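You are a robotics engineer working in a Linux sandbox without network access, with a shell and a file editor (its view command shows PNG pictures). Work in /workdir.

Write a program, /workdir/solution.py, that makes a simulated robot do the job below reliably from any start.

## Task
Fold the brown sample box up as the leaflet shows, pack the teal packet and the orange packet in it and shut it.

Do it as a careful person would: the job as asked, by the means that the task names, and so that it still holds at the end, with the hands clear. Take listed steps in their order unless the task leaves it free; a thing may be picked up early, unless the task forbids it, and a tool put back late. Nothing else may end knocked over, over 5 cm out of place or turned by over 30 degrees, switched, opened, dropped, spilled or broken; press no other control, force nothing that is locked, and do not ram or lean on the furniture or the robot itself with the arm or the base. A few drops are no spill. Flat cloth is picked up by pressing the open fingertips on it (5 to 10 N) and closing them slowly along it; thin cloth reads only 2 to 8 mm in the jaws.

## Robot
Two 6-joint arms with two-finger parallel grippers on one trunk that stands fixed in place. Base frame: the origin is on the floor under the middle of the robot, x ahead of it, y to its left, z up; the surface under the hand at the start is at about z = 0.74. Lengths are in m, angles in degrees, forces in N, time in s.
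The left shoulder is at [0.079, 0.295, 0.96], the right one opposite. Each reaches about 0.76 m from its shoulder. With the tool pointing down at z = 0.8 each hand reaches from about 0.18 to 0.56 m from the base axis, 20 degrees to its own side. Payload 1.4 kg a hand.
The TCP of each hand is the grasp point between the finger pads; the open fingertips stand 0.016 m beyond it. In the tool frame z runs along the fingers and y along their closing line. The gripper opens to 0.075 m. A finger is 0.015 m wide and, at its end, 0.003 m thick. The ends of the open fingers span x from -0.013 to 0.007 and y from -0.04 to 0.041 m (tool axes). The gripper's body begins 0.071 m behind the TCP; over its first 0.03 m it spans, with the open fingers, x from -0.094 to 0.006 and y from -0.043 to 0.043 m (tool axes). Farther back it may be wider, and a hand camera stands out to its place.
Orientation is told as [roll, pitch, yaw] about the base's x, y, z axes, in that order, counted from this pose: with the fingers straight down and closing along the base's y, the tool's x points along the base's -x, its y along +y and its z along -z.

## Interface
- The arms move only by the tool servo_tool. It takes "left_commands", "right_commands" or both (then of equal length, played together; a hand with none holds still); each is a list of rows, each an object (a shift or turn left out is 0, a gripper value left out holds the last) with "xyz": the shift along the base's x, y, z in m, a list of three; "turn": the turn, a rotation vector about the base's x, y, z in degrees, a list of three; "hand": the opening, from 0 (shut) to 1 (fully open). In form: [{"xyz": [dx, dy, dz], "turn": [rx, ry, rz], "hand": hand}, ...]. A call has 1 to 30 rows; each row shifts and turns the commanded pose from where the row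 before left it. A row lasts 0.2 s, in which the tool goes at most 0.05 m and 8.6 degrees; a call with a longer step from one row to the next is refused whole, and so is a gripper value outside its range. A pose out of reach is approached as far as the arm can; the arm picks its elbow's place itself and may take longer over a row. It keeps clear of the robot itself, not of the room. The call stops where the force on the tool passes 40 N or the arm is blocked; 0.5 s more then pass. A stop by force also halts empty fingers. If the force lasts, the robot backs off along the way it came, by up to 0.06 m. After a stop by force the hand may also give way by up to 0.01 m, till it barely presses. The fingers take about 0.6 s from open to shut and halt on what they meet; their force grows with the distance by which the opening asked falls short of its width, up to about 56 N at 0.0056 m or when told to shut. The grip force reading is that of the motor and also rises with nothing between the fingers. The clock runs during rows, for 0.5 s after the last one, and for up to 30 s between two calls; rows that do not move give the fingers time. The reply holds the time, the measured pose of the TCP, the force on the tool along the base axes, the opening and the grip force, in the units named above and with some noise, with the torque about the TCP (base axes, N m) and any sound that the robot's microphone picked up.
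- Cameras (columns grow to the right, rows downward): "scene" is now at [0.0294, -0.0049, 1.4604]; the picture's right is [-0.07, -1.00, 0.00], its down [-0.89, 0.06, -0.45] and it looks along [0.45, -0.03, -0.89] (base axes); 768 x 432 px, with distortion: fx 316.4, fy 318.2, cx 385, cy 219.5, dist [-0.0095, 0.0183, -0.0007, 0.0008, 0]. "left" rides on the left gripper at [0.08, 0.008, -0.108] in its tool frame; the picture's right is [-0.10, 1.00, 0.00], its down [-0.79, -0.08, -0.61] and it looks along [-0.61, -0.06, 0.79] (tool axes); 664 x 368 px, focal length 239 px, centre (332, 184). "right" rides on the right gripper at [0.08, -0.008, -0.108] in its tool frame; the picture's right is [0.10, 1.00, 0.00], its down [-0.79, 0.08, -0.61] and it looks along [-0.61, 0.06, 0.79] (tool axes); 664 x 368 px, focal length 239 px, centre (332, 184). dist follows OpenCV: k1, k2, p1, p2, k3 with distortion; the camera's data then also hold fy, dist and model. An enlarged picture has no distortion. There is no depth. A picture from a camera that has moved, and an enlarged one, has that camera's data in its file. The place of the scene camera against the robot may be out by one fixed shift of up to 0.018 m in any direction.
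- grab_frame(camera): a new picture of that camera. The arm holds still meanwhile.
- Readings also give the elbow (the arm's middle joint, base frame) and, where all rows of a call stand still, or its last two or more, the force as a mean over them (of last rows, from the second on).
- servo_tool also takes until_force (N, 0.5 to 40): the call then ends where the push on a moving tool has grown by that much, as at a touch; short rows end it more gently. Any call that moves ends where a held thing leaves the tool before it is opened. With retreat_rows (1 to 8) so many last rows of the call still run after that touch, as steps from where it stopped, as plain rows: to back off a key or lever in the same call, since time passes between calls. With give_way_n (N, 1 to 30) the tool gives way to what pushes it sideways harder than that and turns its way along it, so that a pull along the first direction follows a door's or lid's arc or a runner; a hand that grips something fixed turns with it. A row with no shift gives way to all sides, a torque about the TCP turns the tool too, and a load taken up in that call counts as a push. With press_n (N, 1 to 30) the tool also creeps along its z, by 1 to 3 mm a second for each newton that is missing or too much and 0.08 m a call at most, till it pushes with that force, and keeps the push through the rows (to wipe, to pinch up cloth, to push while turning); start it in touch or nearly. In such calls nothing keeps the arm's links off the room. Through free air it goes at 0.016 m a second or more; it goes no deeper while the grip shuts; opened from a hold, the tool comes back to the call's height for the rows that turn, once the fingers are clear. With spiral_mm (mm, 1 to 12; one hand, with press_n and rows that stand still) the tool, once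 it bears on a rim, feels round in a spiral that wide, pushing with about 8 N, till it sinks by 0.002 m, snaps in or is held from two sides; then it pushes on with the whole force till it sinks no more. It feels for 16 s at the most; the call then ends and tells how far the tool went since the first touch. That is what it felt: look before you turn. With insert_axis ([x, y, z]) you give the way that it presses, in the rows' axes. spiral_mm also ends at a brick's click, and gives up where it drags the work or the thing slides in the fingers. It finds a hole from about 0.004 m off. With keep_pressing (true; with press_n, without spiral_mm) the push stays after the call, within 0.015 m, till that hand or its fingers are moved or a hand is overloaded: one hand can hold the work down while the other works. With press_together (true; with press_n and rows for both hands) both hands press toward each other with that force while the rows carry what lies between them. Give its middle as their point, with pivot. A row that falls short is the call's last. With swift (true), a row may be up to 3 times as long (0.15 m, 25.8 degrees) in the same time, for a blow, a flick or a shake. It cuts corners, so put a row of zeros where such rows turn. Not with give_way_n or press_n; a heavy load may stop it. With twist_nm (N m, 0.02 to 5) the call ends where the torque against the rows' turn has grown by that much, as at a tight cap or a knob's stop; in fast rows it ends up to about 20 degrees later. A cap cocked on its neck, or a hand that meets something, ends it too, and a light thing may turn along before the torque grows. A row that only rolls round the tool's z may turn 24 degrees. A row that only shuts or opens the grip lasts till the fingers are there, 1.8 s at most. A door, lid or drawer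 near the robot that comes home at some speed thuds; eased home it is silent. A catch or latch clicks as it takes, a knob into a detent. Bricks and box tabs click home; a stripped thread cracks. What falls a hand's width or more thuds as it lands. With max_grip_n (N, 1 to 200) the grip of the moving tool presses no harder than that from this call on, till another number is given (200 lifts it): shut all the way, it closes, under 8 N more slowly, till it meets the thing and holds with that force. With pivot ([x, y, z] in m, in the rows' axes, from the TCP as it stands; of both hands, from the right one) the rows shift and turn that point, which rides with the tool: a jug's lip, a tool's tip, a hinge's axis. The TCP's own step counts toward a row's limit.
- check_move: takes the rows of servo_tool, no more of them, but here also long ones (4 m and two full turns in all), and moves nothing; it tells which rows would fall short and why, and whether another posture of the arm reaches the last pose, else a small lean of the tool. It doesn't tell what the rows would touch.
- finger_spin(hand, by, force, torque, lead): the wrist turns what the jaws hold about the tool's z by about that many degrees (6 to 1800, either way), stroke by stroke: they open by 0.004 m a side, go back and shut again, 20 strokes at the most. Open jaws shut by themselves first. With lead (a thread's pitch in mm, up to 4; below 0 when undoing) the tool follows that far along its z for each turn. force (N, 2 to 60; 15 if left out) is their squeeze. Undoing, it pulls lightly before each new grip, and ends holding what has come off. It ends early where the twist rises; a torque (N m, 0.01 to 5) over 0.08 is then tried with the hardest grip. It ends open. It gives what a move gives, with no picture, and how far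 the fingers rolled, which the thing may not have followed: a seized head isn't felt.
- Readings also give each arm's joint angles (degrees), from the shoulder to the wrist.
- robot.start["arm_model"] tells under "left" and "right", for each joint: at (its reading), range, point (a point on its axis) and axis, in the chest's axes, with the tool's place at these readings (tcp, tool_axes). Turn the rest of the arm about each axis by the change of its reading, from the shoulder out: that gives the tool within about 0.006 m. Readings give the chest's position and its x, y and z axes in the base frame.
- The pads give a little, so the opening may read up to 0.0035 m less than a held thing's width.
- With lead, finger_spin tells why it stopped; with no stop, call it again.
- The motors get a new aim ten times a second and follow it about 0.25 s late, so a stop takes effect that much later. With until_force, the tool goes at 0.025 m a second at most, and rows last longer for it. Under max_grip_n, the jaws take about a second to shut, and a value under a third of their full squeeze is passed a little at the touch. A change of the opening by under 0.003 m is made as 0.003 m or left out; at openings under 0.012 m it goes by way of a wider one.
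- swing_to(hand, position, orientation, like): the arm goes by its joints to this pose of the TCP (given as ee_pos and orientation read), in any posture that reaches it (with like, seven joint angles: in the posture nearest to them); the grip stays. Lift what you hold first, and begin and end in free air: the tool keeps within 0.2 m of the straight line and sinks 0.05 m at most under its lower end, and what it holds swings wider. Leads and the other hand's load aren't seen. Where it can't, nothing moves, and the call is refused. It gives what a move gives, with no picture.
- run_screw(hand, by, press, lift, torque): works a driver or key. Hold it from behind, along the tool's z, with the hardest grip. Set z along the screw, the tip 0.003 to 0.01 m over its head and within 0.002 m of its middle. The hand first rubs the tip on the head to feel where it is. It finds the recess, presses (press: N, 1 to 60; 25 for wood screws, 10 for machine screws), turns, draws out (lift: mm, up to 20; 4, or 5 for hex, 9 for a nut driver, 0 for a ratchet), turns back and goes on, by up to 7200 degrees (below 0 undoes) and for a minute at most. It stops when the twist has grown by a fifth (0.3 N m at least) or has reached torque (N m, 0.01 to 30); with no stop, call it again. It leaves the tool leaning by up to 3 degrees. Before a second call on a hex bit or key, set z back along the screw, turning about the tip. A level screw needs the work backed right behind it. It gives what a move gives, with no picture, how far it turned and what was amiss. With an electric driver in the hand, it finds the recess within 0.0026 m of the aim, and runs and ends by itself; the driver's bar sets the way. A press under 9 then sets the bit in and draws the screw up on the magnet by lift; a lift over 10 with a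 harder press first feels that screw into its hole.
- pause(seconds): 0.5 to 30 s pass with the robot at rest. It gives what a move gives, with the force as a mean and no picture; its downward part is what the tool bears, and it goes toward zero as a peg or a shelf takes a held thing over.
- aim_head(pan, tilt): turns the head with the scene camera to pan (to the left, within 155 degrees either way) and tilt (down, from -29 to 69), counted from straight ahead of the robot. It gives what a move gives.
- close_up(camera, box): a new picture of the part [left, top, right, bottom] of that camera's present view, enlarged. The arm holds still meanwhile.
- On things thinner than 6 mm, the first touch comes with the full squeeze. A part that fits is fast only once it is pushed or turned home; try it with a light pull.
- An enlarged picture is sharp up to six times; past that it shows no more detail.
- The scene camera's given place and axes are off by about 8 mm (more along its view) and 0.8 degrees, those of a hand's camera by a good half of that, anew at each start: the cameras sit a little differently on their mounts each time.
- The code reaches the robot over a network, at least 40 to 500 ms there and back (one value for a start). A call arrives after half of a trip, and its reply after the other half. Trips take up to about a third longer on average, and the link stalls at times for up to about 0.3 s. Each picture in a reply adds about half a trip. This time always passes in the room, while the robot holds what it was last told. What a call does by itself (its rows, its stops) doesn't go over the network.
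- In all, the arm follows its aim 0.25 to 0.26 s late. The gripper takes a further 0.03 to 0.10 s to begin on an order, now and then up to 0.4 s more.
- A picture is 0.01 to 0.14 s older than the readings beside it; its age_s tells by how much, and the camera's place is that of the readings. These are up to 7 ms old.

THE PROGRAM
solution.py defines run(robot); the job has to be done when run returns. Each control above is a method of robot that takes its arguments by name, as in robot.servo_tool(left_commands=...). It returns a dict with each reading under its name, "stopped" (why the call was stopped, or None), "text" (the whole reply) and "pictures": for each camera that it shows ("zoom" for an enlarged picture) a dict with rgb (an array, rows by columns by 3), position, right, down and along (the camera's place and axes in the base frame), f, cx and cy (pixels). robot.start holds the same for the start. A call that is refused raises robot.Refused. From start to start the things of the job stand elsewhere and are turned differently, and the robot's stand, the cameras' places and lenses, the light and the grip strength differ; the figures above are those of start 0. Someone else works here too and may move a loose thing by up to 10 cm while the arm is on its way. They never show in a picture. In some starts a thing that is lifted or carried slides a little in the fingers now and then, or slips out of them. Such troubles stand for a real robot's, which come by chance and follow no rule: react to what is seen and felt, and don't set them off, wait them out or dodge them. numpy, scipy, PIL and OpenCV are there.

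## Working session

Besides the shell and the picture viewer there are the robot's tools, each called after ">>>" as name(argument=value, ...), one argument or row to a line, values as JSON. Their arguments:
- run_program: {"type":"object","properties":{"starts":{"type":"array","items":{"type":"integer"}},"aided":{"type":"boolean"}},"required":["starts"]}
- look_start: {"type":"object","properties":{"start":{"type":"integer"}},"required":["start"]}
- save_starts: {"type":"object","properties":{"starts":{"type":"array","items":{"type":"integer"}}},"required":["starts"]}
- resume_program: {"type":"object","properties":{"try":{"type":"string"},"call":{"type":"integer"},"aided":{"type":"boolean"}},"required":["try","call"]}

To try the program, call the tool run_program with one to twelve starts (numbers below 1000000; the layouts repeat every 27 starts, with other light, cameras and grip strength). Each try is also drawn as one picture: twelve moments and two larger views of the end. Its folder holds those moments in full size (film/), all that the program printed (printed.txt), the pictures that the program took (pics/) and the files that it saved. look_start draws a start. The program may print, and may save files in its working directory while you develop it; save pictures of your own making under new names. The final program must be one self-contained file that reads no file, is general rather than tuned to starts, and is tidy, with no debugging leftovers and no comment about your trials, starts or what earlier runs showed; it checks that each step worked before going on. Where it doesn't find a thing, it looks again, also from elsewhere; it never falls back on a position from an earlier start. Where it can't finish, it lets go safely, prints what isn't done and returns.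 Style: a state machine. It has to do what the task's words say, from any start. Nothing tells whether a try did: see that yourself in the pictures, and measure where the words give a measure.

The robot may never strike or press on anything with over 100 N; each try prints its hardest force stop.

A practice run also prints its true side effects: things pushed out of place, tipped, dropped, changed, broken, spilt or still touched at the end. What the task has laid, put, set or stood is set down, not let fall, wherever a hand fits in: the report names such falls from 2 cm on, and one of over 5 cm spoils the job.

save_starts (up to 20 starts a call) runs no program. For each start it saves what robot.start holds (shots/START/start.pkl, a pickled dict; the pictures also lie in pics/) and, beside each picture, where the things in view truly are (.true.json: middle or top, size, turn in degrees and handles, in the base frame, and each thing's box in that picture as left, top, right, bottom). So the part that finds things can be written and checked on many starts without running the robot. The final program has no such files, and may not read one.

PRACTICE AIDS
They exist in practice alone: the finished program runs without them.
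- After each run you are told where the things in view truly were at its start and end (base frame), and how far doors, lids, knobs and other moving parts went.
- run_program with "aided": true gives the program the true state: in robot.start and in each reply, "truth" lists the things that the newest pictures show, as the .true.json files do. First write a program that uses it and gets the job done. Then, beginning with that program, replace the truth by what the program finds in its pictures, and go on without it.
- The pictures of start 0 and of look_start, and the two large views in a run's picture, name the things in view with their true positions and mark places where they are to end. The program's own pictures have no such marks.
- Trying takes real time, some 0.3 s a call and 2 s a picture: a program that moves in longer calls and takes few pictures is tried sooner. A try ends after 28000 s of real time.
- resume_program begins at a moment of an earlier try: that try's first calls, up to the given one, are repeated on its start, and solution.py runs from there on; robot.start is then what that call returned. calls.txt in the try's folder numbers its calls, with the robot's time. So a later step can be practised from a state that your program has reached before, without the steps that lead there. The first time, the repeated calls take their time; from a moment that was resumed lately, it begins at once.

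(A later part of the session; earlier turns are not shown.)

```bash
cd /workdir; wc -l src/*.py dev/*.py; cat src/a_head.py src/b_arm.py src/c_model.py
```

```text
   104 src/a_head.py
   177 src/b_arm.py
   135 src/c_model.py
   254 src/d_vision.py
   110 src/e_find.py
   251 src/f_rig.py
   129 src/g_plan.py
   168 src/h_work.py
   333 src/i_job.py
    28 dev/body.py
    10 dev/build.py
    24 dev/dv.py
     9 dev/e1.py
    19 dev/e2.py
    22 dev/e3.py
    15 dev/e4.py
    29 dev/e5.py
    30 dev/e6.py
    28 dev/e7.py
    25 dev/e8.py
    12 dev/e9.py
    41 dev/gapfit.py
   108 dev/harness.py
    10 dev/lay.py
   119 dev/lib.py
    25 dev/off.py
    21 dev/rect.py
     8 dev/s1.py
     8 dev/tr.py
    13 dev/v4.py
     9 dev/vo.py
    84 dev/x.py
    51 dev/x_close.py
  2409 total
import itertools
import math
from contextlib import suppress

import cv2
import numpy as np
from scipy.optimize import least_squares
from scipy.spatial import ConvexHull, cKDTree
from scipy.spatial.distance import cdist
from scipy.spatial.transform import Rotation

UP = np.array([0.0, 0.0, 1.0])
TABLE = 0.74
MM = 0.001


class Trouble(Exception):
    """A step did not go as planned."""


class Slipped(Trouble):
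    """What was between the fingers has left them."""


# ---------------------------------------------------------------- geometry

def unit(v):
    v = np.asarray(v, float)
    return v / np.linalg.norm(v)


def twist(vector):
    return cv2.Rodrigues(np.array(vector, float))[0]


def twist_of(R):
    return Rotation.from_matrix(R).as_rotvec()


def turn(axis, degrees):
    return twist(unit(axis) * np.radians(degrees))


def heading(v):
    return np.degrees(np.arctan2(v[1], v[0]))


def toward(degrees):
    return turn(UP, degrees)[:, 0]


def wrap(degrees):
    return (degrees + 180.0) % 360.0 - 180.0


def axes(z, y):
    """Tool axes with the fingers along z, closing as nearly along y as can be."""
    z = unit(z)
    y = unit(y - z * (z @ np.asarray(y, float)))
    return np.column_stack([np.cross(y, z), y, z])


def steps(start, end, size):
    """Even steps of at most that size, with both ends."""
    return np.linspace(start, end, 1 + max(1, math.ceil(np.abs(np.subtract(end, start)).max() / size)))


class Pose:
    """A place with axes, or the rigid motion that leads there."""

    def __init__(self, p=(0, 0, 0), R=np.eye(3)):
        self.p, self.R = np.array(p, float), np.array(R, float)

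    @classmethod
    def about(cls, point, axis, degrees):
        R = turn(axis, degrees)
        return cls(point - R @ point, R)

    def __call__(self, points):
        return np.asarray(points) @ self.R.T + self.p

    def __matmul__(self, other):
        return Pose(self(other.p), self.R @ other.R)

    def __add__(self, shift):
        return Pose(self.p + shift, self.R)

    def inverse(self):
        return Pose(-self.p @ self.R, self.R.T)

    def back(self, distance):
        return self + -distance * self.R[:, 2]

    def apart(self, other):
        """Distance (m) and angle (degrees) to another pose."""
        cosine = ((self.R * other.R).sum() - 1) / 2
        return np.linalg.norm(self.p - other.p), math.degrees(math.acos(min(1.0, max(-1.0, cosine))))

    def line_to(self, other, size=8 * MM):
        """Poses along the straight way to another, without this one."""
        distance, angle = self.apart(other)
        spin = twist_of(other.R @ self.R.T)
        return [Pose(self.p + (other.p - self.p) * t, twist(spin * t) @ self.R)
                for t in steps(0, 1, 1 / max(distance / size, angle / 4, 1))[1:]]


# ---------------------------------------------------------------- the arms

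UPPER_ARM, FOREARM, WRIST, ELBOW_SET = 0.264, 0.25225, 0.074, 103.755
WRIST_IN_TOOL = np.array([-0.044, 0.0, -0.16625])
LOWEST = np.array([-120, -88, 14, -88, -88, -118.0])
HIGHEST = np.array([120, 118, 175, 88, 88, 118.0])
FRICTION_LAG = np.array([0.25, 0.85, 0.55, 0.5, 0.5, 0.35])
GREATEST_LAG = 2.8
LINK_RADII = np.array([42, 46, 60, 72, 56, 46, 42, 42, 50, 44, 36, 40, 40]) * MM
BALL = np.array([unit(v) for v in itertools.product((-1, 0, 1), repeat=3) if any(v)])
TIP = 16 * MM
WIDE = 75 * MM


class Solid:
    """A convex piece of the hand, from rectangles (z, x from, x to, y from, y to) in mm along the tool."""

    def __init__(self, *sections):
        self.corners = np.array([[x, y, z] for z, x0, x1, y0, y1 in sections
                                 for x in (x0, x1) for y in (y0, y1)]) * MM
        self.planes = np.unique(ConvexHull(self.corners).equations.round(6), axis=0)
        self.skin = np.unique(np.vstack([steps(a, b, 12 * MM) for a, b in itertools.combinations(self.corners, 2)
                                         if (np.abs(np.array([a, b]) @ self.planes[:, :3].T + self.planes[:, 3])
                                             < 1e-5).all(0).sum() > 1]).round(4), axis=0)

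    def gap(self, points):
        return (self.planes[:, :3] @ points.T + self.planes[:, 3:]).max(0).min(initial=1.0)


FINGER = [Solid((16, -5, 7, 0, 3), (-19, -38, 7, 0, 15.7)), Solid((-19, -38, 7, 0, 15.7), (-71, -94, 7, 0, 35))]
BODY = [Solid((-71, -94, 6, -43, 43), (-101, -94, 6, -43, 43)),
        Solid((-101, -94, -12, -31, 31), (-118, -94, -12, -31, 31)),
        Solid((-118, -75, -13, -31, 31), (-200, -75, -13, -31, 31)),
        Solid((-90, 62, 100, -24, 24), (-130, 62, 100, -24, 24)),
        Solid((-105, -13, 70, -16, 16), (-130, -13, 70, -16, 16))]
FINGER_SKIN, BODY_SKIN = (np.vstack([solid.skin for solid in solids]) for solids in (FINGER, BODY))


def hand_skin(pose, opening):
    finger = FINGER_SKIN + [0, opening / 2, 0]
    return pose(np.vstack([finger, finger * [1, -1, 1], BODY_SKIN]))


def hand_gaps(pose, opening, points):
    """How far the points keep from the fingers and from the rest of the hand."""
    local = (points - pose.p) @ pose.R
    local = local[(np.abs(local - [0, 0, -0.09]) < [0.14, 0.11, 0.15]).all(1)]
    beside = np.column_stack([local[:, 0], np.abs(local[:, 1]) - opening / 2, local[:, 2]])
    return min(solid.gap(beside) for solid in FINGER), min(solid.gap(local) for solid in BODY)


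def tips_at(point, R):
    """The tool pose that has the middle of the fingertips at the point."""
    return Pose(point, R).back(TIP)


def spare(joints):
    """Degrees left to the nearest joint limit."""
    return -99.0 if joints is None else min((joints - LOWEST).min(), (HIGHEST - joints).min())


class Arm:
    """One arm: its kinematics, the errors found in its readings, and what it was last told.

    Joints (degrees) are azimuth, shoulder, elbow, wrist pitch, wrist side and roll, as they read.
    Poses are true ones unless they are called read.
    """

    def __init__(self, name, reply):
        self.name = name
        self.side = 1 if name == "left" else -1
        self.foot = np.array([0.06, 0.3 * self.side, 0.96])
        self.errors = np.zeros(6)
        self.mount = Pose()
        self.edges = np.array([-FRICTION_LAG, FRICTION_LAG])
        self.take(reply)
        self.opening = self.width
        self.forget_aim()

    def take(self, reply):
        turned = Rotation.from_euler("xyz", reply[self.name + "_orientation"], degrees=True).as_matrix()
        self.read = Pose(reply[self.name + "_ee_pos"], turned @ np.diag([-1.0, 1.0, -1.0]))
        self.joints = self.solve(self.read, stretch=True)
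        self.pose = self.pose_of(self.joints)
        self.width = reply[self.name + "_gripper_width"]

    def forget_aim(self):
        self.aim, self.wanted, self.way = self.read, self.joints, np.zeros(6)

    @property
    def goal(self):
        return self.pose_of(self.wanted)

    def chain(self, joints):
        """Elbow, end of the forearm, wrist centre and tool pose."""
        azimuth, shoulder, elbow, pitch, side, roll = np.radians(joints)
        ahead = np.array([math.cos(azimuth), math.sin(azimuth), 0.0])
        left = np.array([-ahead[1], ahead[0], 0.0])

        def rising(angle):
            return ahead * math.cos(angle) + UP * math.sin(angle)

        slope = math.pi / 2 - shoulder - elbow - pitch
        first = self.foot + 0.02 * ahead + UPPER_ARM * rising(math.pi / 2 - shoulder)
        second = first + FOREARM * rising(math.radians(ELBOW_SET) - shoulder - elbow)
        centre = second + WRIST * rising(slope)
        z = rising(slope) * math.cos(side) + left * math.sin(side)
        x, y = rising(slope - math.pi / 2), left * math.cos(side) - rising(slope) * math.sin(side)
        R = np.array([x * math.cos(roll) + y * math.sin(roll), y * math.cos(roll) - x * math.sin(roll), z]).T
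        return first, second, centre, Pose(centre - R @ WRIST_IN_TOOL, R)

    def solve(self, pose, stretch=False):
        """The joints for a read pose, or None where it is too far."""
        w = pose(WRIST_IN_TOOL) - self.foot
        azimuth = math.atan2(w[1], w[0])
        ahead = np.array([math.cos(azimuth), math.sin(azimuth), 0.0])
        x, y, z = pose.R.T
        side = math.asin(min(1.0, max(-1.0, z[1] * ahead[0] - z[0] * ahead[1])))
        slope = math.atan2(z[2], z @ ahead)
        slope -= 2 * math.pi * (slope > math.pi / 2)
        out, high = w @ ahead - 0.02 - WRIST * math.cos(slope), w[2] - WRIST * math.sin(slope)
        span = math.hypot(out, high)
        cosine = (UPPER_ARM ** 2 + span ** 2 - FOREARM ** 2) / (2 * UPPER_ARM * span)
        if cosine > 1 and not stretch:
            return None
        upper = math.atan2(high, out) + math.acos(min(1.0, cosine))
        fore = math.atan2(high - UPPER_ARM * math.sin(upper), out - UPPER_ARM * math.cos(upper))
        plain = ahead * math.sin(slope) - UP * math.cos(slope)
        set_off = math.radians(ELBOW_SET - 90)
        return np.degrees([azimuth, math.pi / 2 - upper, set_off + upper - fore, fore - set_off - slope, side,
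                           math.atan2(-y @ plain, x @ plain)])

    def pose_of(self, joints):
        return self.chain(joints + self.errors)[3]

    def joints_for(self, pose):
        joints = self.solve(pose)
        return None if joints is None else joints - self.errors

    def links(self, joints):
        """Points along the middle of the arm, from above the elbow to the motor that stands out from the wrist."""
        elbow, end, centre, _ = self.chain(joints + self.errors)
        square = turn(toward(joints[0] + 90), -90)
        knee = elbow + (end - elbow) * 0.14 + square @ (end - elbow) * 0.17
        motor = centre + square @ (centre - end)
        return np.vstack([np.linspace(self.foot, elbow, 6)[3:], np.linspace(knee, end, 6),
                          np.linspace(end, centre, 3)[1:], np.linspace(centre, motor, 3)[1:]])

    def bodies(self, joints, opening):
        """The hand and forearm, each convex piece as a set of points."""
        fingers = [(solid.skin + [0, opening / 2, 0]) * [1, s, 1] for solid in FINGER for s in (1, -1)]
        pose, balls = self.pose_of(joints), self.links(joints)[:, None] + LINK_RADII[:, None, None] * BALL
        return [pose(piece) for piece in fingers + [solid.skin for solid in BODY]] + list(np.hstack([balls[1:], balls[:-1]]))

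    def rows_to(self, joints):
        """The rows (mostly one) that bring the arm to these joints, led ahead by what friction holds back."""
        self.way = np.clip(self.way + (joints - self.wanted) / 0.15, -1, 1)
        self.wanted = joints
        lead = self.edges.mean(0) + self.way * (self.edges[1] - self.edges[0]) / 2
        before, self.aim = self.aim, self.chain(np.clip(joints + lead, LOWEST, HIGHEST))[3]
        shift, spin = self.aim.p - before.p, np.degrees(twist_of(self.aim.R @ before.R.T))
        count = 1 + int(max(np.linalg.norm(shift) / 0.048, np.linalg.norm(spin) / 8.4))
        return [{"xyz": (shift / count).tolist(), "turn": (spin / count).tolist()} for _ in range(count)]

    def learn_lag(self):
        """In free air: note how far each joint stopped short, and turn those that went too far."""
        lag = self.solve(self.aim, stretch=True) - self.joints
        if np.abs(lag).max() > GREATEST_LAG:
            lag = lag * GREATEST_LAG / np.abs(lag).max() / 2
            self.aim = self.chain(self.joints + lag)[3]
        for edge, sign in zip(self.edges, (-1, 1)):
            sliding = self.way * sign > 0.9
            edge[sliding] = np.clip(lag, sign * FRICTION_LAG - 1.2, sign * FRICTION_LAG + 1.2)[sliding]
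        short = self.wanted - self.joints
        self.way = np.where(np.abs(short) > 0.07, np.sign(short), 0.8 * self.way)

# ---------------------------------------------------------------- the carton

HALF = 1.5 * MM


class Panel:
    """One flat part of the blank. Its outline (mm) starts and ends at its hinge."""

    def __init__(self, parent, outward, outline):
        self.parent = parent
        self.outline = np.array([[x, y, 0.0] for x, y in outline]) * MM
        self.pivot = (self.outline[0] + self.outline[-1]) / 2
        self.outward = np.array([*outward, 0.0])
        self.axis = np.cross(self.outward, UP)
        hull = cv2.convexHull(np.float32(outline))[:, 0] * MM
        along = np.roll(hull, -1, 0) - hull
        self.normals = along[:, ::-1] * [1, -1] / np.linalg.norm(along, axis=1)[:, None]
        self.offsets = (self.normals * hull).sum(1)
        low, high = self.outline.min(0), self.outline.max(0)
        grid = np.array([[x, y, 0.0] for x in steps(low[0], high[0], 7 * MM) for y in steps(low[1], high[1], 7 * MM)])
        rim = [steps(a, b, 5 * MM) for a, b in zip(self.outline, self.outline[1:])]
        self.dots = np.vstack([grid[self.covers(grid, -MM)], *rim])

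    def covers(self, flat, rim=0.0):
        return (flat[:, :2] @ self.normals.T - self.offsets).max(1) < rim


def blank():
    """The blank with x to its right, y toward the lid and the middle of the base at the origin."""
    def even(half):
        return half + [(-x, y) for x, y in half[::-1]]

    panels = {"base": Panel(None, (0, 0), even([(71.5, -61.5), (71.5, 61.5)]))}
    for s, tag in ((1, "+"), (-1, "-")):
        def sided(points):
            return [(s * x, y) for x, y in points]

        side = "side" + tag
        panels[side] = Panel("base", (s, 0), sided([(71.5, -58.3), (118.5, -58.3), (118.5, 58.3), (71.5, 58.3)]))
        panels["front ear" + tag] = Panel(side, (0, -1), sided(
            [(74.1, -58.3), (74.1, -117.6), (106.5, -117.6), (116.8, -98), (116.8, -58.3)]))
        panels["back ear" + tag] = Panel(side, (0, 1), sided(
            [(74.1, 58.3), (74.1, 114), (106.8, 114), (116.8, 94), (116.8, 58.3)]))
    panels["front"] = Panel("base", (0, -1), even([(72.6, -61.5), (72.6, -109.6)]))
    panels["top"] = Panel("front", (0, -1), even([(68.3, -109.6), (68.3, -116.5)]))
    panels["inner"] = Panel("top", (0, -1), even(
        [(65.3, -116.5), (65.3, -161.5), (56, -161.5), (54, -164.5), (23.5, -164.5), (21.5, -161.5)]))
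    panels["back"] = Panel("base", (0, 1), even([(71.1, 61.5), (71.1, 109.6)]))
    panels["lid"] = Panel("back", (0, 1), even([(67.2, 109.6), (67.2, 222.7)]))
    panels["flap"] = Panel("lid", (0, 1), even([(61.5, 222.7), (50.6, 262.3)]))
    for s, tag in ((1, "+"), (-1, "-")):
        panels["wing" + tag] = Panel("lid", (s, 0), [(s * x, y) for x, y in [
            (67.2, 115.8), (74.2, 117.4), (83.2, 123.4), (93.3, 136.4), (106.5, 160.5), (106.5, 200.7), (67.2, 216)]])
    return panels


PANELS = blank()
NAMES = list(PANELS)
HINGES = NAMES[1:]
SLOTS = [np.array([[s * 20.7, -57, 0], [s * 57, -57, 0], [s * 57, -52.4, 0], [s * 20.7, -52.4, 0]]) * MM
         for s in (1, -1)]


def carried_by(name):
    """The panel and all that hangs on it."""
    found = [name]
    for other in NAMES:
        if PANELS[other].parent in found:
            found.append(other)
    return found


class Carton:
    """Where the base lies and how far (degrees) each crease is folded."""

    def __init__(self, pose, angles=None):
        self.pose = pose
        self.angles = {**dict.fromkeys(HINGES, 0.0), **(angles or {})}
        self.frames = {"base": pose}
        for name in HINGES:
            panel = PANELS[name]
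            self.frames[name] = self.frames[panel.parent] @ Pose.about(panel.pivot, panel.axis, self.angles[name])

    @classmethod
    def lying(cls, x, y, yaw, angles=None):
        return cls(Pose([x, y, TABLE + HALF], turn(UP, yaw)), angles)

    @property
    def yaw(self):
        return heading(self.pose.R[:, 0])

    def bent(self, angles):
        return Carton(self.pose, {**self.angles, **angles})

    def moved(self, motion):
        return Carton(motion @ self.pose, self.angles)

    def at(self, x, y, z=0.0):
        return self.on("base", x, y, z)

    def on(self, name, x, y, z=0.0):
        """The place in the room of a point (mm) given on the flat blank."""
        return self.frames[name](np.array([x, y, z]) * MM)

    def hinge(self, name):
        """The middle and the axis of a crease in the room."""
        return self.frames[name](PANELS[name].pivot), self.frames[name].R @ PANELS[name].axis

    def corners(self, names=NAMES):
        return np.vstack([self.frames[n](PANELS[n].outline) for n in names])

    def dots(self, names=NAMES):
        return np.vstack([self.frames[n](PANELS[n].dots) for n in names])

    def pitched(self, y, degrees):
        """Tipped about the line across the blank at y (mm); above 0 the front rises."""
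        return self.moved(Pose.about(self.at(0, y), -self.pose.R[:, 0], degrees))

    def laid(self):
        return Carton.lying(*self.pose.p[:2], self.yaw, self.angles)


def between(start, end, share=1.0, size=20.0):
    """Cartons along the way from one to another, some millimetres or degrees apart."""
    spin = twist_of(end.pose.R @ start.pose.R.T)
    a, b = (np.array(list(carton.angles.values())) for carton in (start, end))
    distance, angle = start.pose.apart(end.pose)
    span = max(distance / MM / 2, angle, np.abs(b - a).max(), 1.0)
    return [Carton(Pose(start.pose.p + (end.pose.p - start.pose.p) * t, twist(spin * t) @ start.pose.R),
                   dict(zip(HINGES, a + (b - a) * t))) for t in steps(0, share, size / span)]


def through(cartons, size=20.0):
    return cartons[:1] + [c for a, b in zip(cartons, cartons[1:]) for c in between(a, b, size=size)[1:]]
```

```bash
cd /workdir; cat src/f_rig.py src/g_plan.py
```

```text
# ---------------------------------------------------------------- keeping clear

TRUNK = np.array([[x, y, z] for x in (-0.1, 0.145) for y in (-0.36, 0.36) for z in (0.86, 0.9)])
TRUNK_FRONT = 0.165
ROOMY = 0.02
ELBOW_ROOM = 0.012
NOTHING = np.zeros((0, 3))


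class Obstacles:
    """The table, the robot's trunk, a cloud of points on the things and one on the other arm."""

    def __init__(self, corner, points=NOTHING, rival=NOTHING):
        self.corner, self.points, self.rival = corner, points, rival

    def plus(self, *clouds):
        return Obstacles(self.corner, np.vstack([self.points, *clouds]), self.rival)

    def beside(self, arm, postures, opening):
        """With that arm in each of these postures."""
        bodies = [body for joints in postures for body in arm.bodies(joints, opening)]
        return Obstacles(self.corner, self.points, np.vstack([self.rival, *bodies]))

    def above_table(self, points):
        return np.max([points[:, 2] - TABLE, self.corner[0] - points[:, 0], self.corner[1] - points[:, 1]], axis=0)

    def gaps(self, arm, joints, opening):
        """How far the fingers, and the rest of the arm, keep clear."""
        pose, links = arm.pose_of(joints), arm.links(joints)
        skin = hand_skin(pose, opening)
        fixed = np.minimum(self.above_table(skin), skin[:, 0] - TRUNK_FRONT)
        count = 2 * len(FINGER_SKIN)
        beyond = np.minimum(self.above_table(links), (links - TRUNK[-1])[:, ::2].max(1)) - LINK_RADII
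        found = [(fixed[:count].min(), min(fixed[count:].min(), beyond.min()))]
        for points, room in ((self.points, 0.0), (self.rival, ELBOW_ROOM)):
            fingers, body = hand_gaps(pose, opening, points)
            found.append((fingers - room, min(body, (cdist(points, links) - LINK_RADII).min(initial=1.0)) - room))
        return np.min(found, axis=0)

    def gap(self, arm, joints, opening):
        return min(self.gaps(arm, joints, opening))


def route(arm, goal, obstacles, opening):
    """A path of joints from where the arm is to the goal that keeps clear of the obstacles."""
    ends = [(arm.pose_of(q), obstacles.gap(arm, q, opening)) for q in (arm.wanted, goal)]
    rng = np.random.default_rng(0)

    def clear(joints):
        pose = arm.pose_of(joints)
        needed = min(ROOMY, *(gap - 2 * MM + 0.15 * max(0.0, pose.apart(end)[0] - 0.01) for end, gap in ends))
        return obstacles.gap(arm, joints, opening) > needed

    def above(pose, joints, daring):
        lifted = arm.joints_for(pose.back(rng.uniform(0, 0.08)) + UP * rng.uniform(0, 0.14)
                                + rng.normal(0, 0.08 * daring, 3))
        if spare(lifted) < 2:
            lifted = joints - [0, rng.uniform(4, 25), 0, 0, 0, 0]
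        return np.clip(lifted + rng.normal(0, 8 * daring, 6), LOWEST + 2, HIGHEST - 2)

    found = []
    for attempt in range(600):
        stations = [arm.wanted, goal]
        if attempt:
            stations[1:1] = [above(pose, q, min(1.0, attempt / 200)) for (pose, _), q in zip(ends, stations)]
        if attempt > 30 and attempt % 2:
            stations.insert(2, np.clip((stations[1] + stations[2]) / 2 + rng.normal([0, -20, 0, 0, 0, 0], 15),
                                       LOWEST + 2, HIGHEST - 2))
        path = np.vstack([steps(a, b, 1.5)[1:] for a, b in zip(stations, stations[1:])])
        if all(clear(q) for q in rng.permutation(path)):
            found.append(path)
            if not attempt or len(found) == 3:
                break
    if not found:
        raise Trouble(f"no free way for the {arm.name} arm")
    return min(found, key=len)


# ---------------------------------------------------------------- driving the robot

class Rig:
    """The robot with its two arms and three cameras, in true coordinates."""

    def __init__(self, robot):
        self.robot = robot
        self.left, self.right = self.arms = Arm("left", robot.start), Arm("right", robot.start)
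        self.head_mount = Pose()
        self.greys = {}
        self.clicks = 0

    def other(self, arm):
        return self.left if arm is self.right else self.right

    def call(self, name, **arguments):
        try:
            reply = getattr(self.robot, name)(**arguments)
        except self.robot.Refused as refusal:
            raise Trouble(f"{name} was refused: {refusal}") from None
        if "left_ee_pos" in reply:
            for arm in self.arms:
                arm.take(reply)
        self.clicks += sum(line.count("click") for line in reply["text"].splitlines() if line.startswith("heard"))
        return reply

    def play(self, rows, **options):
        """Run each arm's rows together."""
        count = max(map(len, rows.values()))
        rows = {arm: own + [{"xyz": [0, 0, 0]}] * (count - len(own)) for arm, own in rows.items()}
        for first in range(0, count, 30):
            reply = self.call("servo_tool", **options,
                              **{arm.name + "_commands": own[first:first + 30] for arm, own in rows.items()})
            if reply["stopped"] or "out of reach" in reply["text"]:
                for arm in self.arms:
                    if arm in rows:
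                        arm.forget_aim()
                    elif reply["stopped"]:
                        arm.aim = arm.read
                        self.call("servo_tool", **{arm.name + "_commands": arm.rows_to(arm.wanted)})
                why = reply["stopped"] or "out of reach"
                raise (Slipped if "held thing" in why else Trouble)(f"a move was cut short ({why})")

    def drive(self, paths, pace=1.0, openings=None):
        """Lead each arm along its path of joints, all ending together; pace 1 is about 0.15 m a second."""
        paths = {arm: np.vstack([arm.wanted, path]) for arm, path in paths.items()}
        lengths = {}
        for arm, path in paths.items():
            poses = [arm.pose_of(q) for q in path]
            strides = np.array([a.apart(b) for a, b in zip(poses, poses[1:])]) / [0.03, 6.0]
            strides = np.maximum(strides.max(1), np.abs(np.diff(path, axis=0)).max(1) / 7)
            lengths[arm] = np.cumsum([0, *(strides + 1e-6)])
        count = math.ceil(max(length[-1] for length in lengths.values()) / pace)
        rows = {}
        for arm, path in paths.items():
            marks = np.linspace(0, lengths[arm][-1], count + 1)[1:]
            stations = np.column_stack([np.interp(marks, lengths[arm], joint) for joint in path.T])
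            rows[arm] = [row for q in stations for row in arm.rows_to(q)]
            if openings and arm in openings:
                widths = steps(arm.opening, openings[arm], 6 * MM)
                for row, width in zip(np.linspace(0, len(rows[arm]) - 1, len(widths)).astype(int), widths):
                    rows[arm][row]["hand"] = width / WIDE
                arm.opening = openings[arm]
        self.play(rows)

    def follow(self, arm, poses, pace=0.5, opening=None):
        """Lead the tool in straight lines through the poses."""
        poses = [arm.goal, *poses]
        path = [arm.joints_for(pose) for a, b in zip(poses, poses[1:]) for pose in a.line_to(b)]
        if min(map(spare, path)) < -1:
            raise Trouble(f"the {arm.name} arm cannot reach that far")
        self.drive({arm: path}, pace, None if opening is None else {arm: opening})

    def settle(self, arm, within=1.0 * MM):
        """Take out what the arm, in free air, has fallen short of its goal."""
        for _ in range(4):
            distance, angle = arm.pose.apart(arm.goal)
            if distance < within and angle < 700 * within:
                break
            arm.learn_lag()
            self.play({arm: arm.rows_to(arm.wanted)})

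    def bear_down(self, arm, pose, most=0.03):
        """Reach the height of a pose against what resists, by aiming at most that much lower."""
        lead = 0.0
        for _ in range(6):
            with suppress(Slipped):
                self.follow(arm, [pose + -lead * UP], 0.25)
                short = (arm.pose.p - pose.p)[2]
                if short < 2 * MM or lead >= most:
                    break
                lead = min(most, lead + min(1.5 * short, 0.012))

    def grip(self, arm, opening, **options):
        arm.opening = opening
        self.play({arm: [{"hand": opening / WIDE}, {"xyz": [0, 0, 0]}]}, **options)

    def wait(self, seconds):
        self.call("pause", seconds=seconds)

    def swing(self, arm, joints):
        """Go by the robot's own joint move, which also sets what the motors are told."""
        pose = arm.chain(joints)[3]
        orientation = Rotation.from_matrix(pose.R @ np.diag([-1.0, 1.0, -1.0])).as_euler("xyz", degrees=True)
        self.call("swing_to", hand=arm.name, position=pose.p.tolist(), orientation=orientation.tolist())
        arm.aim, arm.wanted, arm.way = pose, joints, np.zeros(6)

    def view(self, camera, box=None):
        """A new picture with its camera put in its true place."""
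        if box is None:
            picture = self.call("grab_frame", camera=camera)["pictures"][camera]
        else:
            picture = self.call("close_up", camera=camera, box=[int(v) for v in box])["pictures"]["zoom"]
        view = View(picture, self.greys.get(camera, (0.0, 0.05)))
        self.greys.setdefault(camera, view.grey)
        view.arm = next((arm for arm in self.arms if arm.name == camera), None)
        view.given = view.arm.read.inverse() @ view.camera if view.arm else view.camera
        view.joints = view.arm.joints if view.arm else None
        view.place(self.camera_of(view))
        own = len(FINGER) * 2 + 1
        view.hide_behind([TRUNK] + [body for arm in self.arms
                                    for body in arm.bodies(arm.joints, arm.width)[:own if arm is view.arm else None]])
        return view

    def camera_of(self, view):
        if view.arm is None:
            return view.given @ self.head_mount
        return view.arm.pose_of(view.joints) @ view.given @ view.arm.mount


class Calibration:
    """Finds the errors of the joints' readings and of the cameras' mounts from views of the blank lying still."""

    ARM_DOUBT = [1.0, 2.0, 2.0, 3.0, 3.0, 3.0] + [0.004] * 3 + [0.01] * 3
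    DOUBT = np.array(2 * ARM_DOUBT + [0.009] * 3 + [0.012] * 3 + [0.05, 0.05, 10.0])
    SLACK = np.diag([0.7 * MM] * 3 + [0.003] * 3) ** 2

    def __init__(self, rig, carton):
        self.rig, self.first, self.carton = rig, carton, carton
        self.state = np.zeros(len(self.DOUBT))
        self.sightings = {}

    def put(self, state):
        values = state * self.DOUBT
        for arm, own in zip(self.rig.arms, (values[:12], values[12:24])):
            arm.errors, arm.mount = own[:6], Pose(own[6:9], twist(own[9:]))
        self.rig.head_mount = Pose(values[24:27], twist(values[27:30]))
        return Pose(self.first.pose.p + [*values[30:32], 0], turn(UP, values[32]) @ self.first.pose.R)

    def misfit(self, state):
        blank, misses = self.put(state), []
        for view, (camera, seen, weight) in self.sightings.items():
            expected = camera @ self.rig.camera_of(view).inverse() @ blank
            miss = weight @ np.concatenate([expected.p - seen.p, cv2.Rodrigues(expected.R @ seen.R.T)[0][:, 0]])
            misses.append(miss / (1 + miss @ miss / 40) ** 0.35)
        return np.concatenate([state, *misses])

    def sight(self, view, reaches):
        """Fit the blank in one view; tells whether it was found there."""
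        view.place(self.rig.camera_of(view))
        fits = [refine(self.carton, [view], {"shift": 0.02, "turn": 5}, r) for r in (reaches, (4, 3, 2, 1.5, 1.5))]
        (match, count), (seen, covariance) = max(((agreement(fit[0], [view]), fit) for fit in fits), key=lambda f: f[0])
        self.sightings.pop(view, None)
        if match > 0.2 and count > 25:
            weight = np.linalg.cholesky(np.linalg.inv(covariance[:6, :6] + self.SLACK)).T
            self.sightings[view] = view.camera, seen.pose, weight
        return view in self.sightings

    def solve(self):
        self.state = least_squares(self.misfit, self.state, method="lm", xtol=1e-4, ftol=1e-5).x
        self.carton = Carton(self.put(self.state))


# ---------------------------------------------------------------- choosing grips

PINCHED = 3 * MM
AJAR = 34 * MM
RUN_UP = 0.045


class Pinch:
    """The fingers on both faces of a panel, with their tips out (mm) from its crease and along it from its middle.

    They point at the crease but for the lean (degrees); flip tells which way round the hand is.
    """

    def __init__(self, arm, name, out, along, lean, flip):
        panel = PANELS[name]
        self.arm, self.name, self.choice = arm, name, (out, int(along), int(lean), flip)
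        pointing = panel.axis * math.sin(math.radians(lean)) - panel.outward * math.cos(math.radians(lean))
        self.local = tips_at(panel.pivot + (panel.outward * out + panel.axis * along) * MM, axes(pointing, flip * UP))

    def on(self, carton):
        return carton.frames[self.name] @ self.local

    def entry(self, standing, first):
        """The pose for the first carton, shifted so that the panel, as it stands, lies midway between the fingers."""
        pose = self.on(first)
        return pose + pose.R[:, 1] * (pose.R[:, 1] @ (self.on(standing).p - pose.p))

    def sweep(self, standing, plan):
        """The joints by which the arm takes this pinch and leads the carton through the plan."""
        poses = [self.entry(standing, plan[0]).back(RUN_UP)] + [self.on(carton) for carton in through(plan, 25)]
        return [joints for joints in map(self.arm.joints_for, poses) if joints is not None]

    def clear_of(self, carton):
        """The points of the carton that these fingers must not touch."""
        flat = [n for n in carried_by(self.name) if n == self.name or abs(carton.angles[n]) < 12]
        return carton.dots([n for n in NAMES if n not in flat])


def pinches(arm, name, outs, alongs, leans):
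    return [Pinch(arm, name, *choice) for choice in itertools.product(outs, alongs, leans, (1, -1))]


class Stroke:
    """A way for the fingertips over the base, as (y, z, opening) in mm, that moves the panel named and all on it."""

    def __init__(self, arm, name, way, R, x=0.0):
        self.arm, self.fixed = arm, [n for n in NAMES if n not in carried_by(name)]
        self.local = [(tips_at(np.array([x, y, z]) * MM, R), opening * MM) for y, z, opening in way]

    def on(self, carton):
        return [(carton.pose @ pose, opening) for pose, opening in self.local]

    def sweep(self, carton):
        return [self.arm.joints_for(pose) for pose, _ in self.on(carton)[::3]]

    def rate(self, carton, obstacles):
        obstacles = obstacles.plus(carton.dots(self.fixed))
        return ease(self.arm, [(pose, opening, obstacles) for pose, opening in self.on(carton)], 0.0)


def downward(leans):
    """Tool axes all round that lean so many degrees from straight down."""
    return [turn(toward(way), lean) @ axes(-UP, toward(spin))
            for lean in leans for way in range(0, 360 if lean else 1, 45) for spin in range(0, 360, 45)]


def ease(arm, stages, floor=-9.0):
    """How safely (1 or more is ample, 0 is at a limit) the arm passes stages of pose, opening and obstacles.

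    The rating is given up once it falls under the floor.
    """
    score, path = 2.0, []
    for pose, _, _ in stages:
        path.append(arm.joints_for(pose))
        score = min(score, spare(path[-1]) / 8)
        if score <= floor:
            return score
    for joints, (_, opening, obstacles) in zip(path, stages):
        fingers, body = obstacles.gaps(arm, joints, opening)
        score = min(score, (fingers - HALF) / 0.004, (body - HALF) / 0.012)
        if score <= floor:
            break
    return score


def easiest(options, rate, enough=1.2):
    """The first option rated as enough, or else the best one, with its rating."""
    best, top = None, -1.0
    for option in options:
        score = rate(option, top)
        if score > top:
            best, top = option, score
            if top >= enough:
                break
    return best, top


def best_pinch(options, cartons, obstacles, standing=None, enough=1.2):
    """The easiest pinch that leads the carton through these states, after being taken on the standing one."""
    cartons = through(cartons, 9)
    checked = [*cartons[-1:0:-3], cartons[0]]
    during = [obstacles.plus(options[0].clear_of(carton)) for carton in checked]
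    before = standing and obstacles.plus(standing.dots())

    def rate(pinch, floor):
        score = 2.0
        for carton in checked + cartons:
            score = min(score, spare(pinch.arm.joints_for(pinch.on(carton))) / 8)
            if score <= floor:
                return score
        stages = [(pinch.on(carton), PINCHED, rest) for carton, rest in zip(checked, during)]
        if standing:
            entry = pinch.entry(standing, cartons[0])
            stages += [(entry.back(way), AJAR, before) for way in (0, RUN_UP / 2, RUN_UP)]
        return min(score, ease(pinch.arm, stages, floor))

    return easiest(options, rate, enough)


def best_pin(arm, carton, spots, obstacles, shift=np.zeros(3), enough=1.3):
    """The easiest pose that presses on one of these spots (mm) where the table backs it, with room to shift."""
    places = [carton.at(x, y, 1.5) for x, y in spots]
    places = [place for place in places if (place[:2] - obstacles.corner).min() > 0.012]
    obstacles = obstacles.plus(carton.dots())
    options = [tips_at(place, R) for lean in (0, 15, 28) for R in downward([lean]) for place in places]
    return easiest(options, lambda pose, floor: ease(
        arm, [(pose + part * shift + z * UP, 0.0, obstacles) for part, z in ((0, 0.012), (1, 0.03))], floor), enough)
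```

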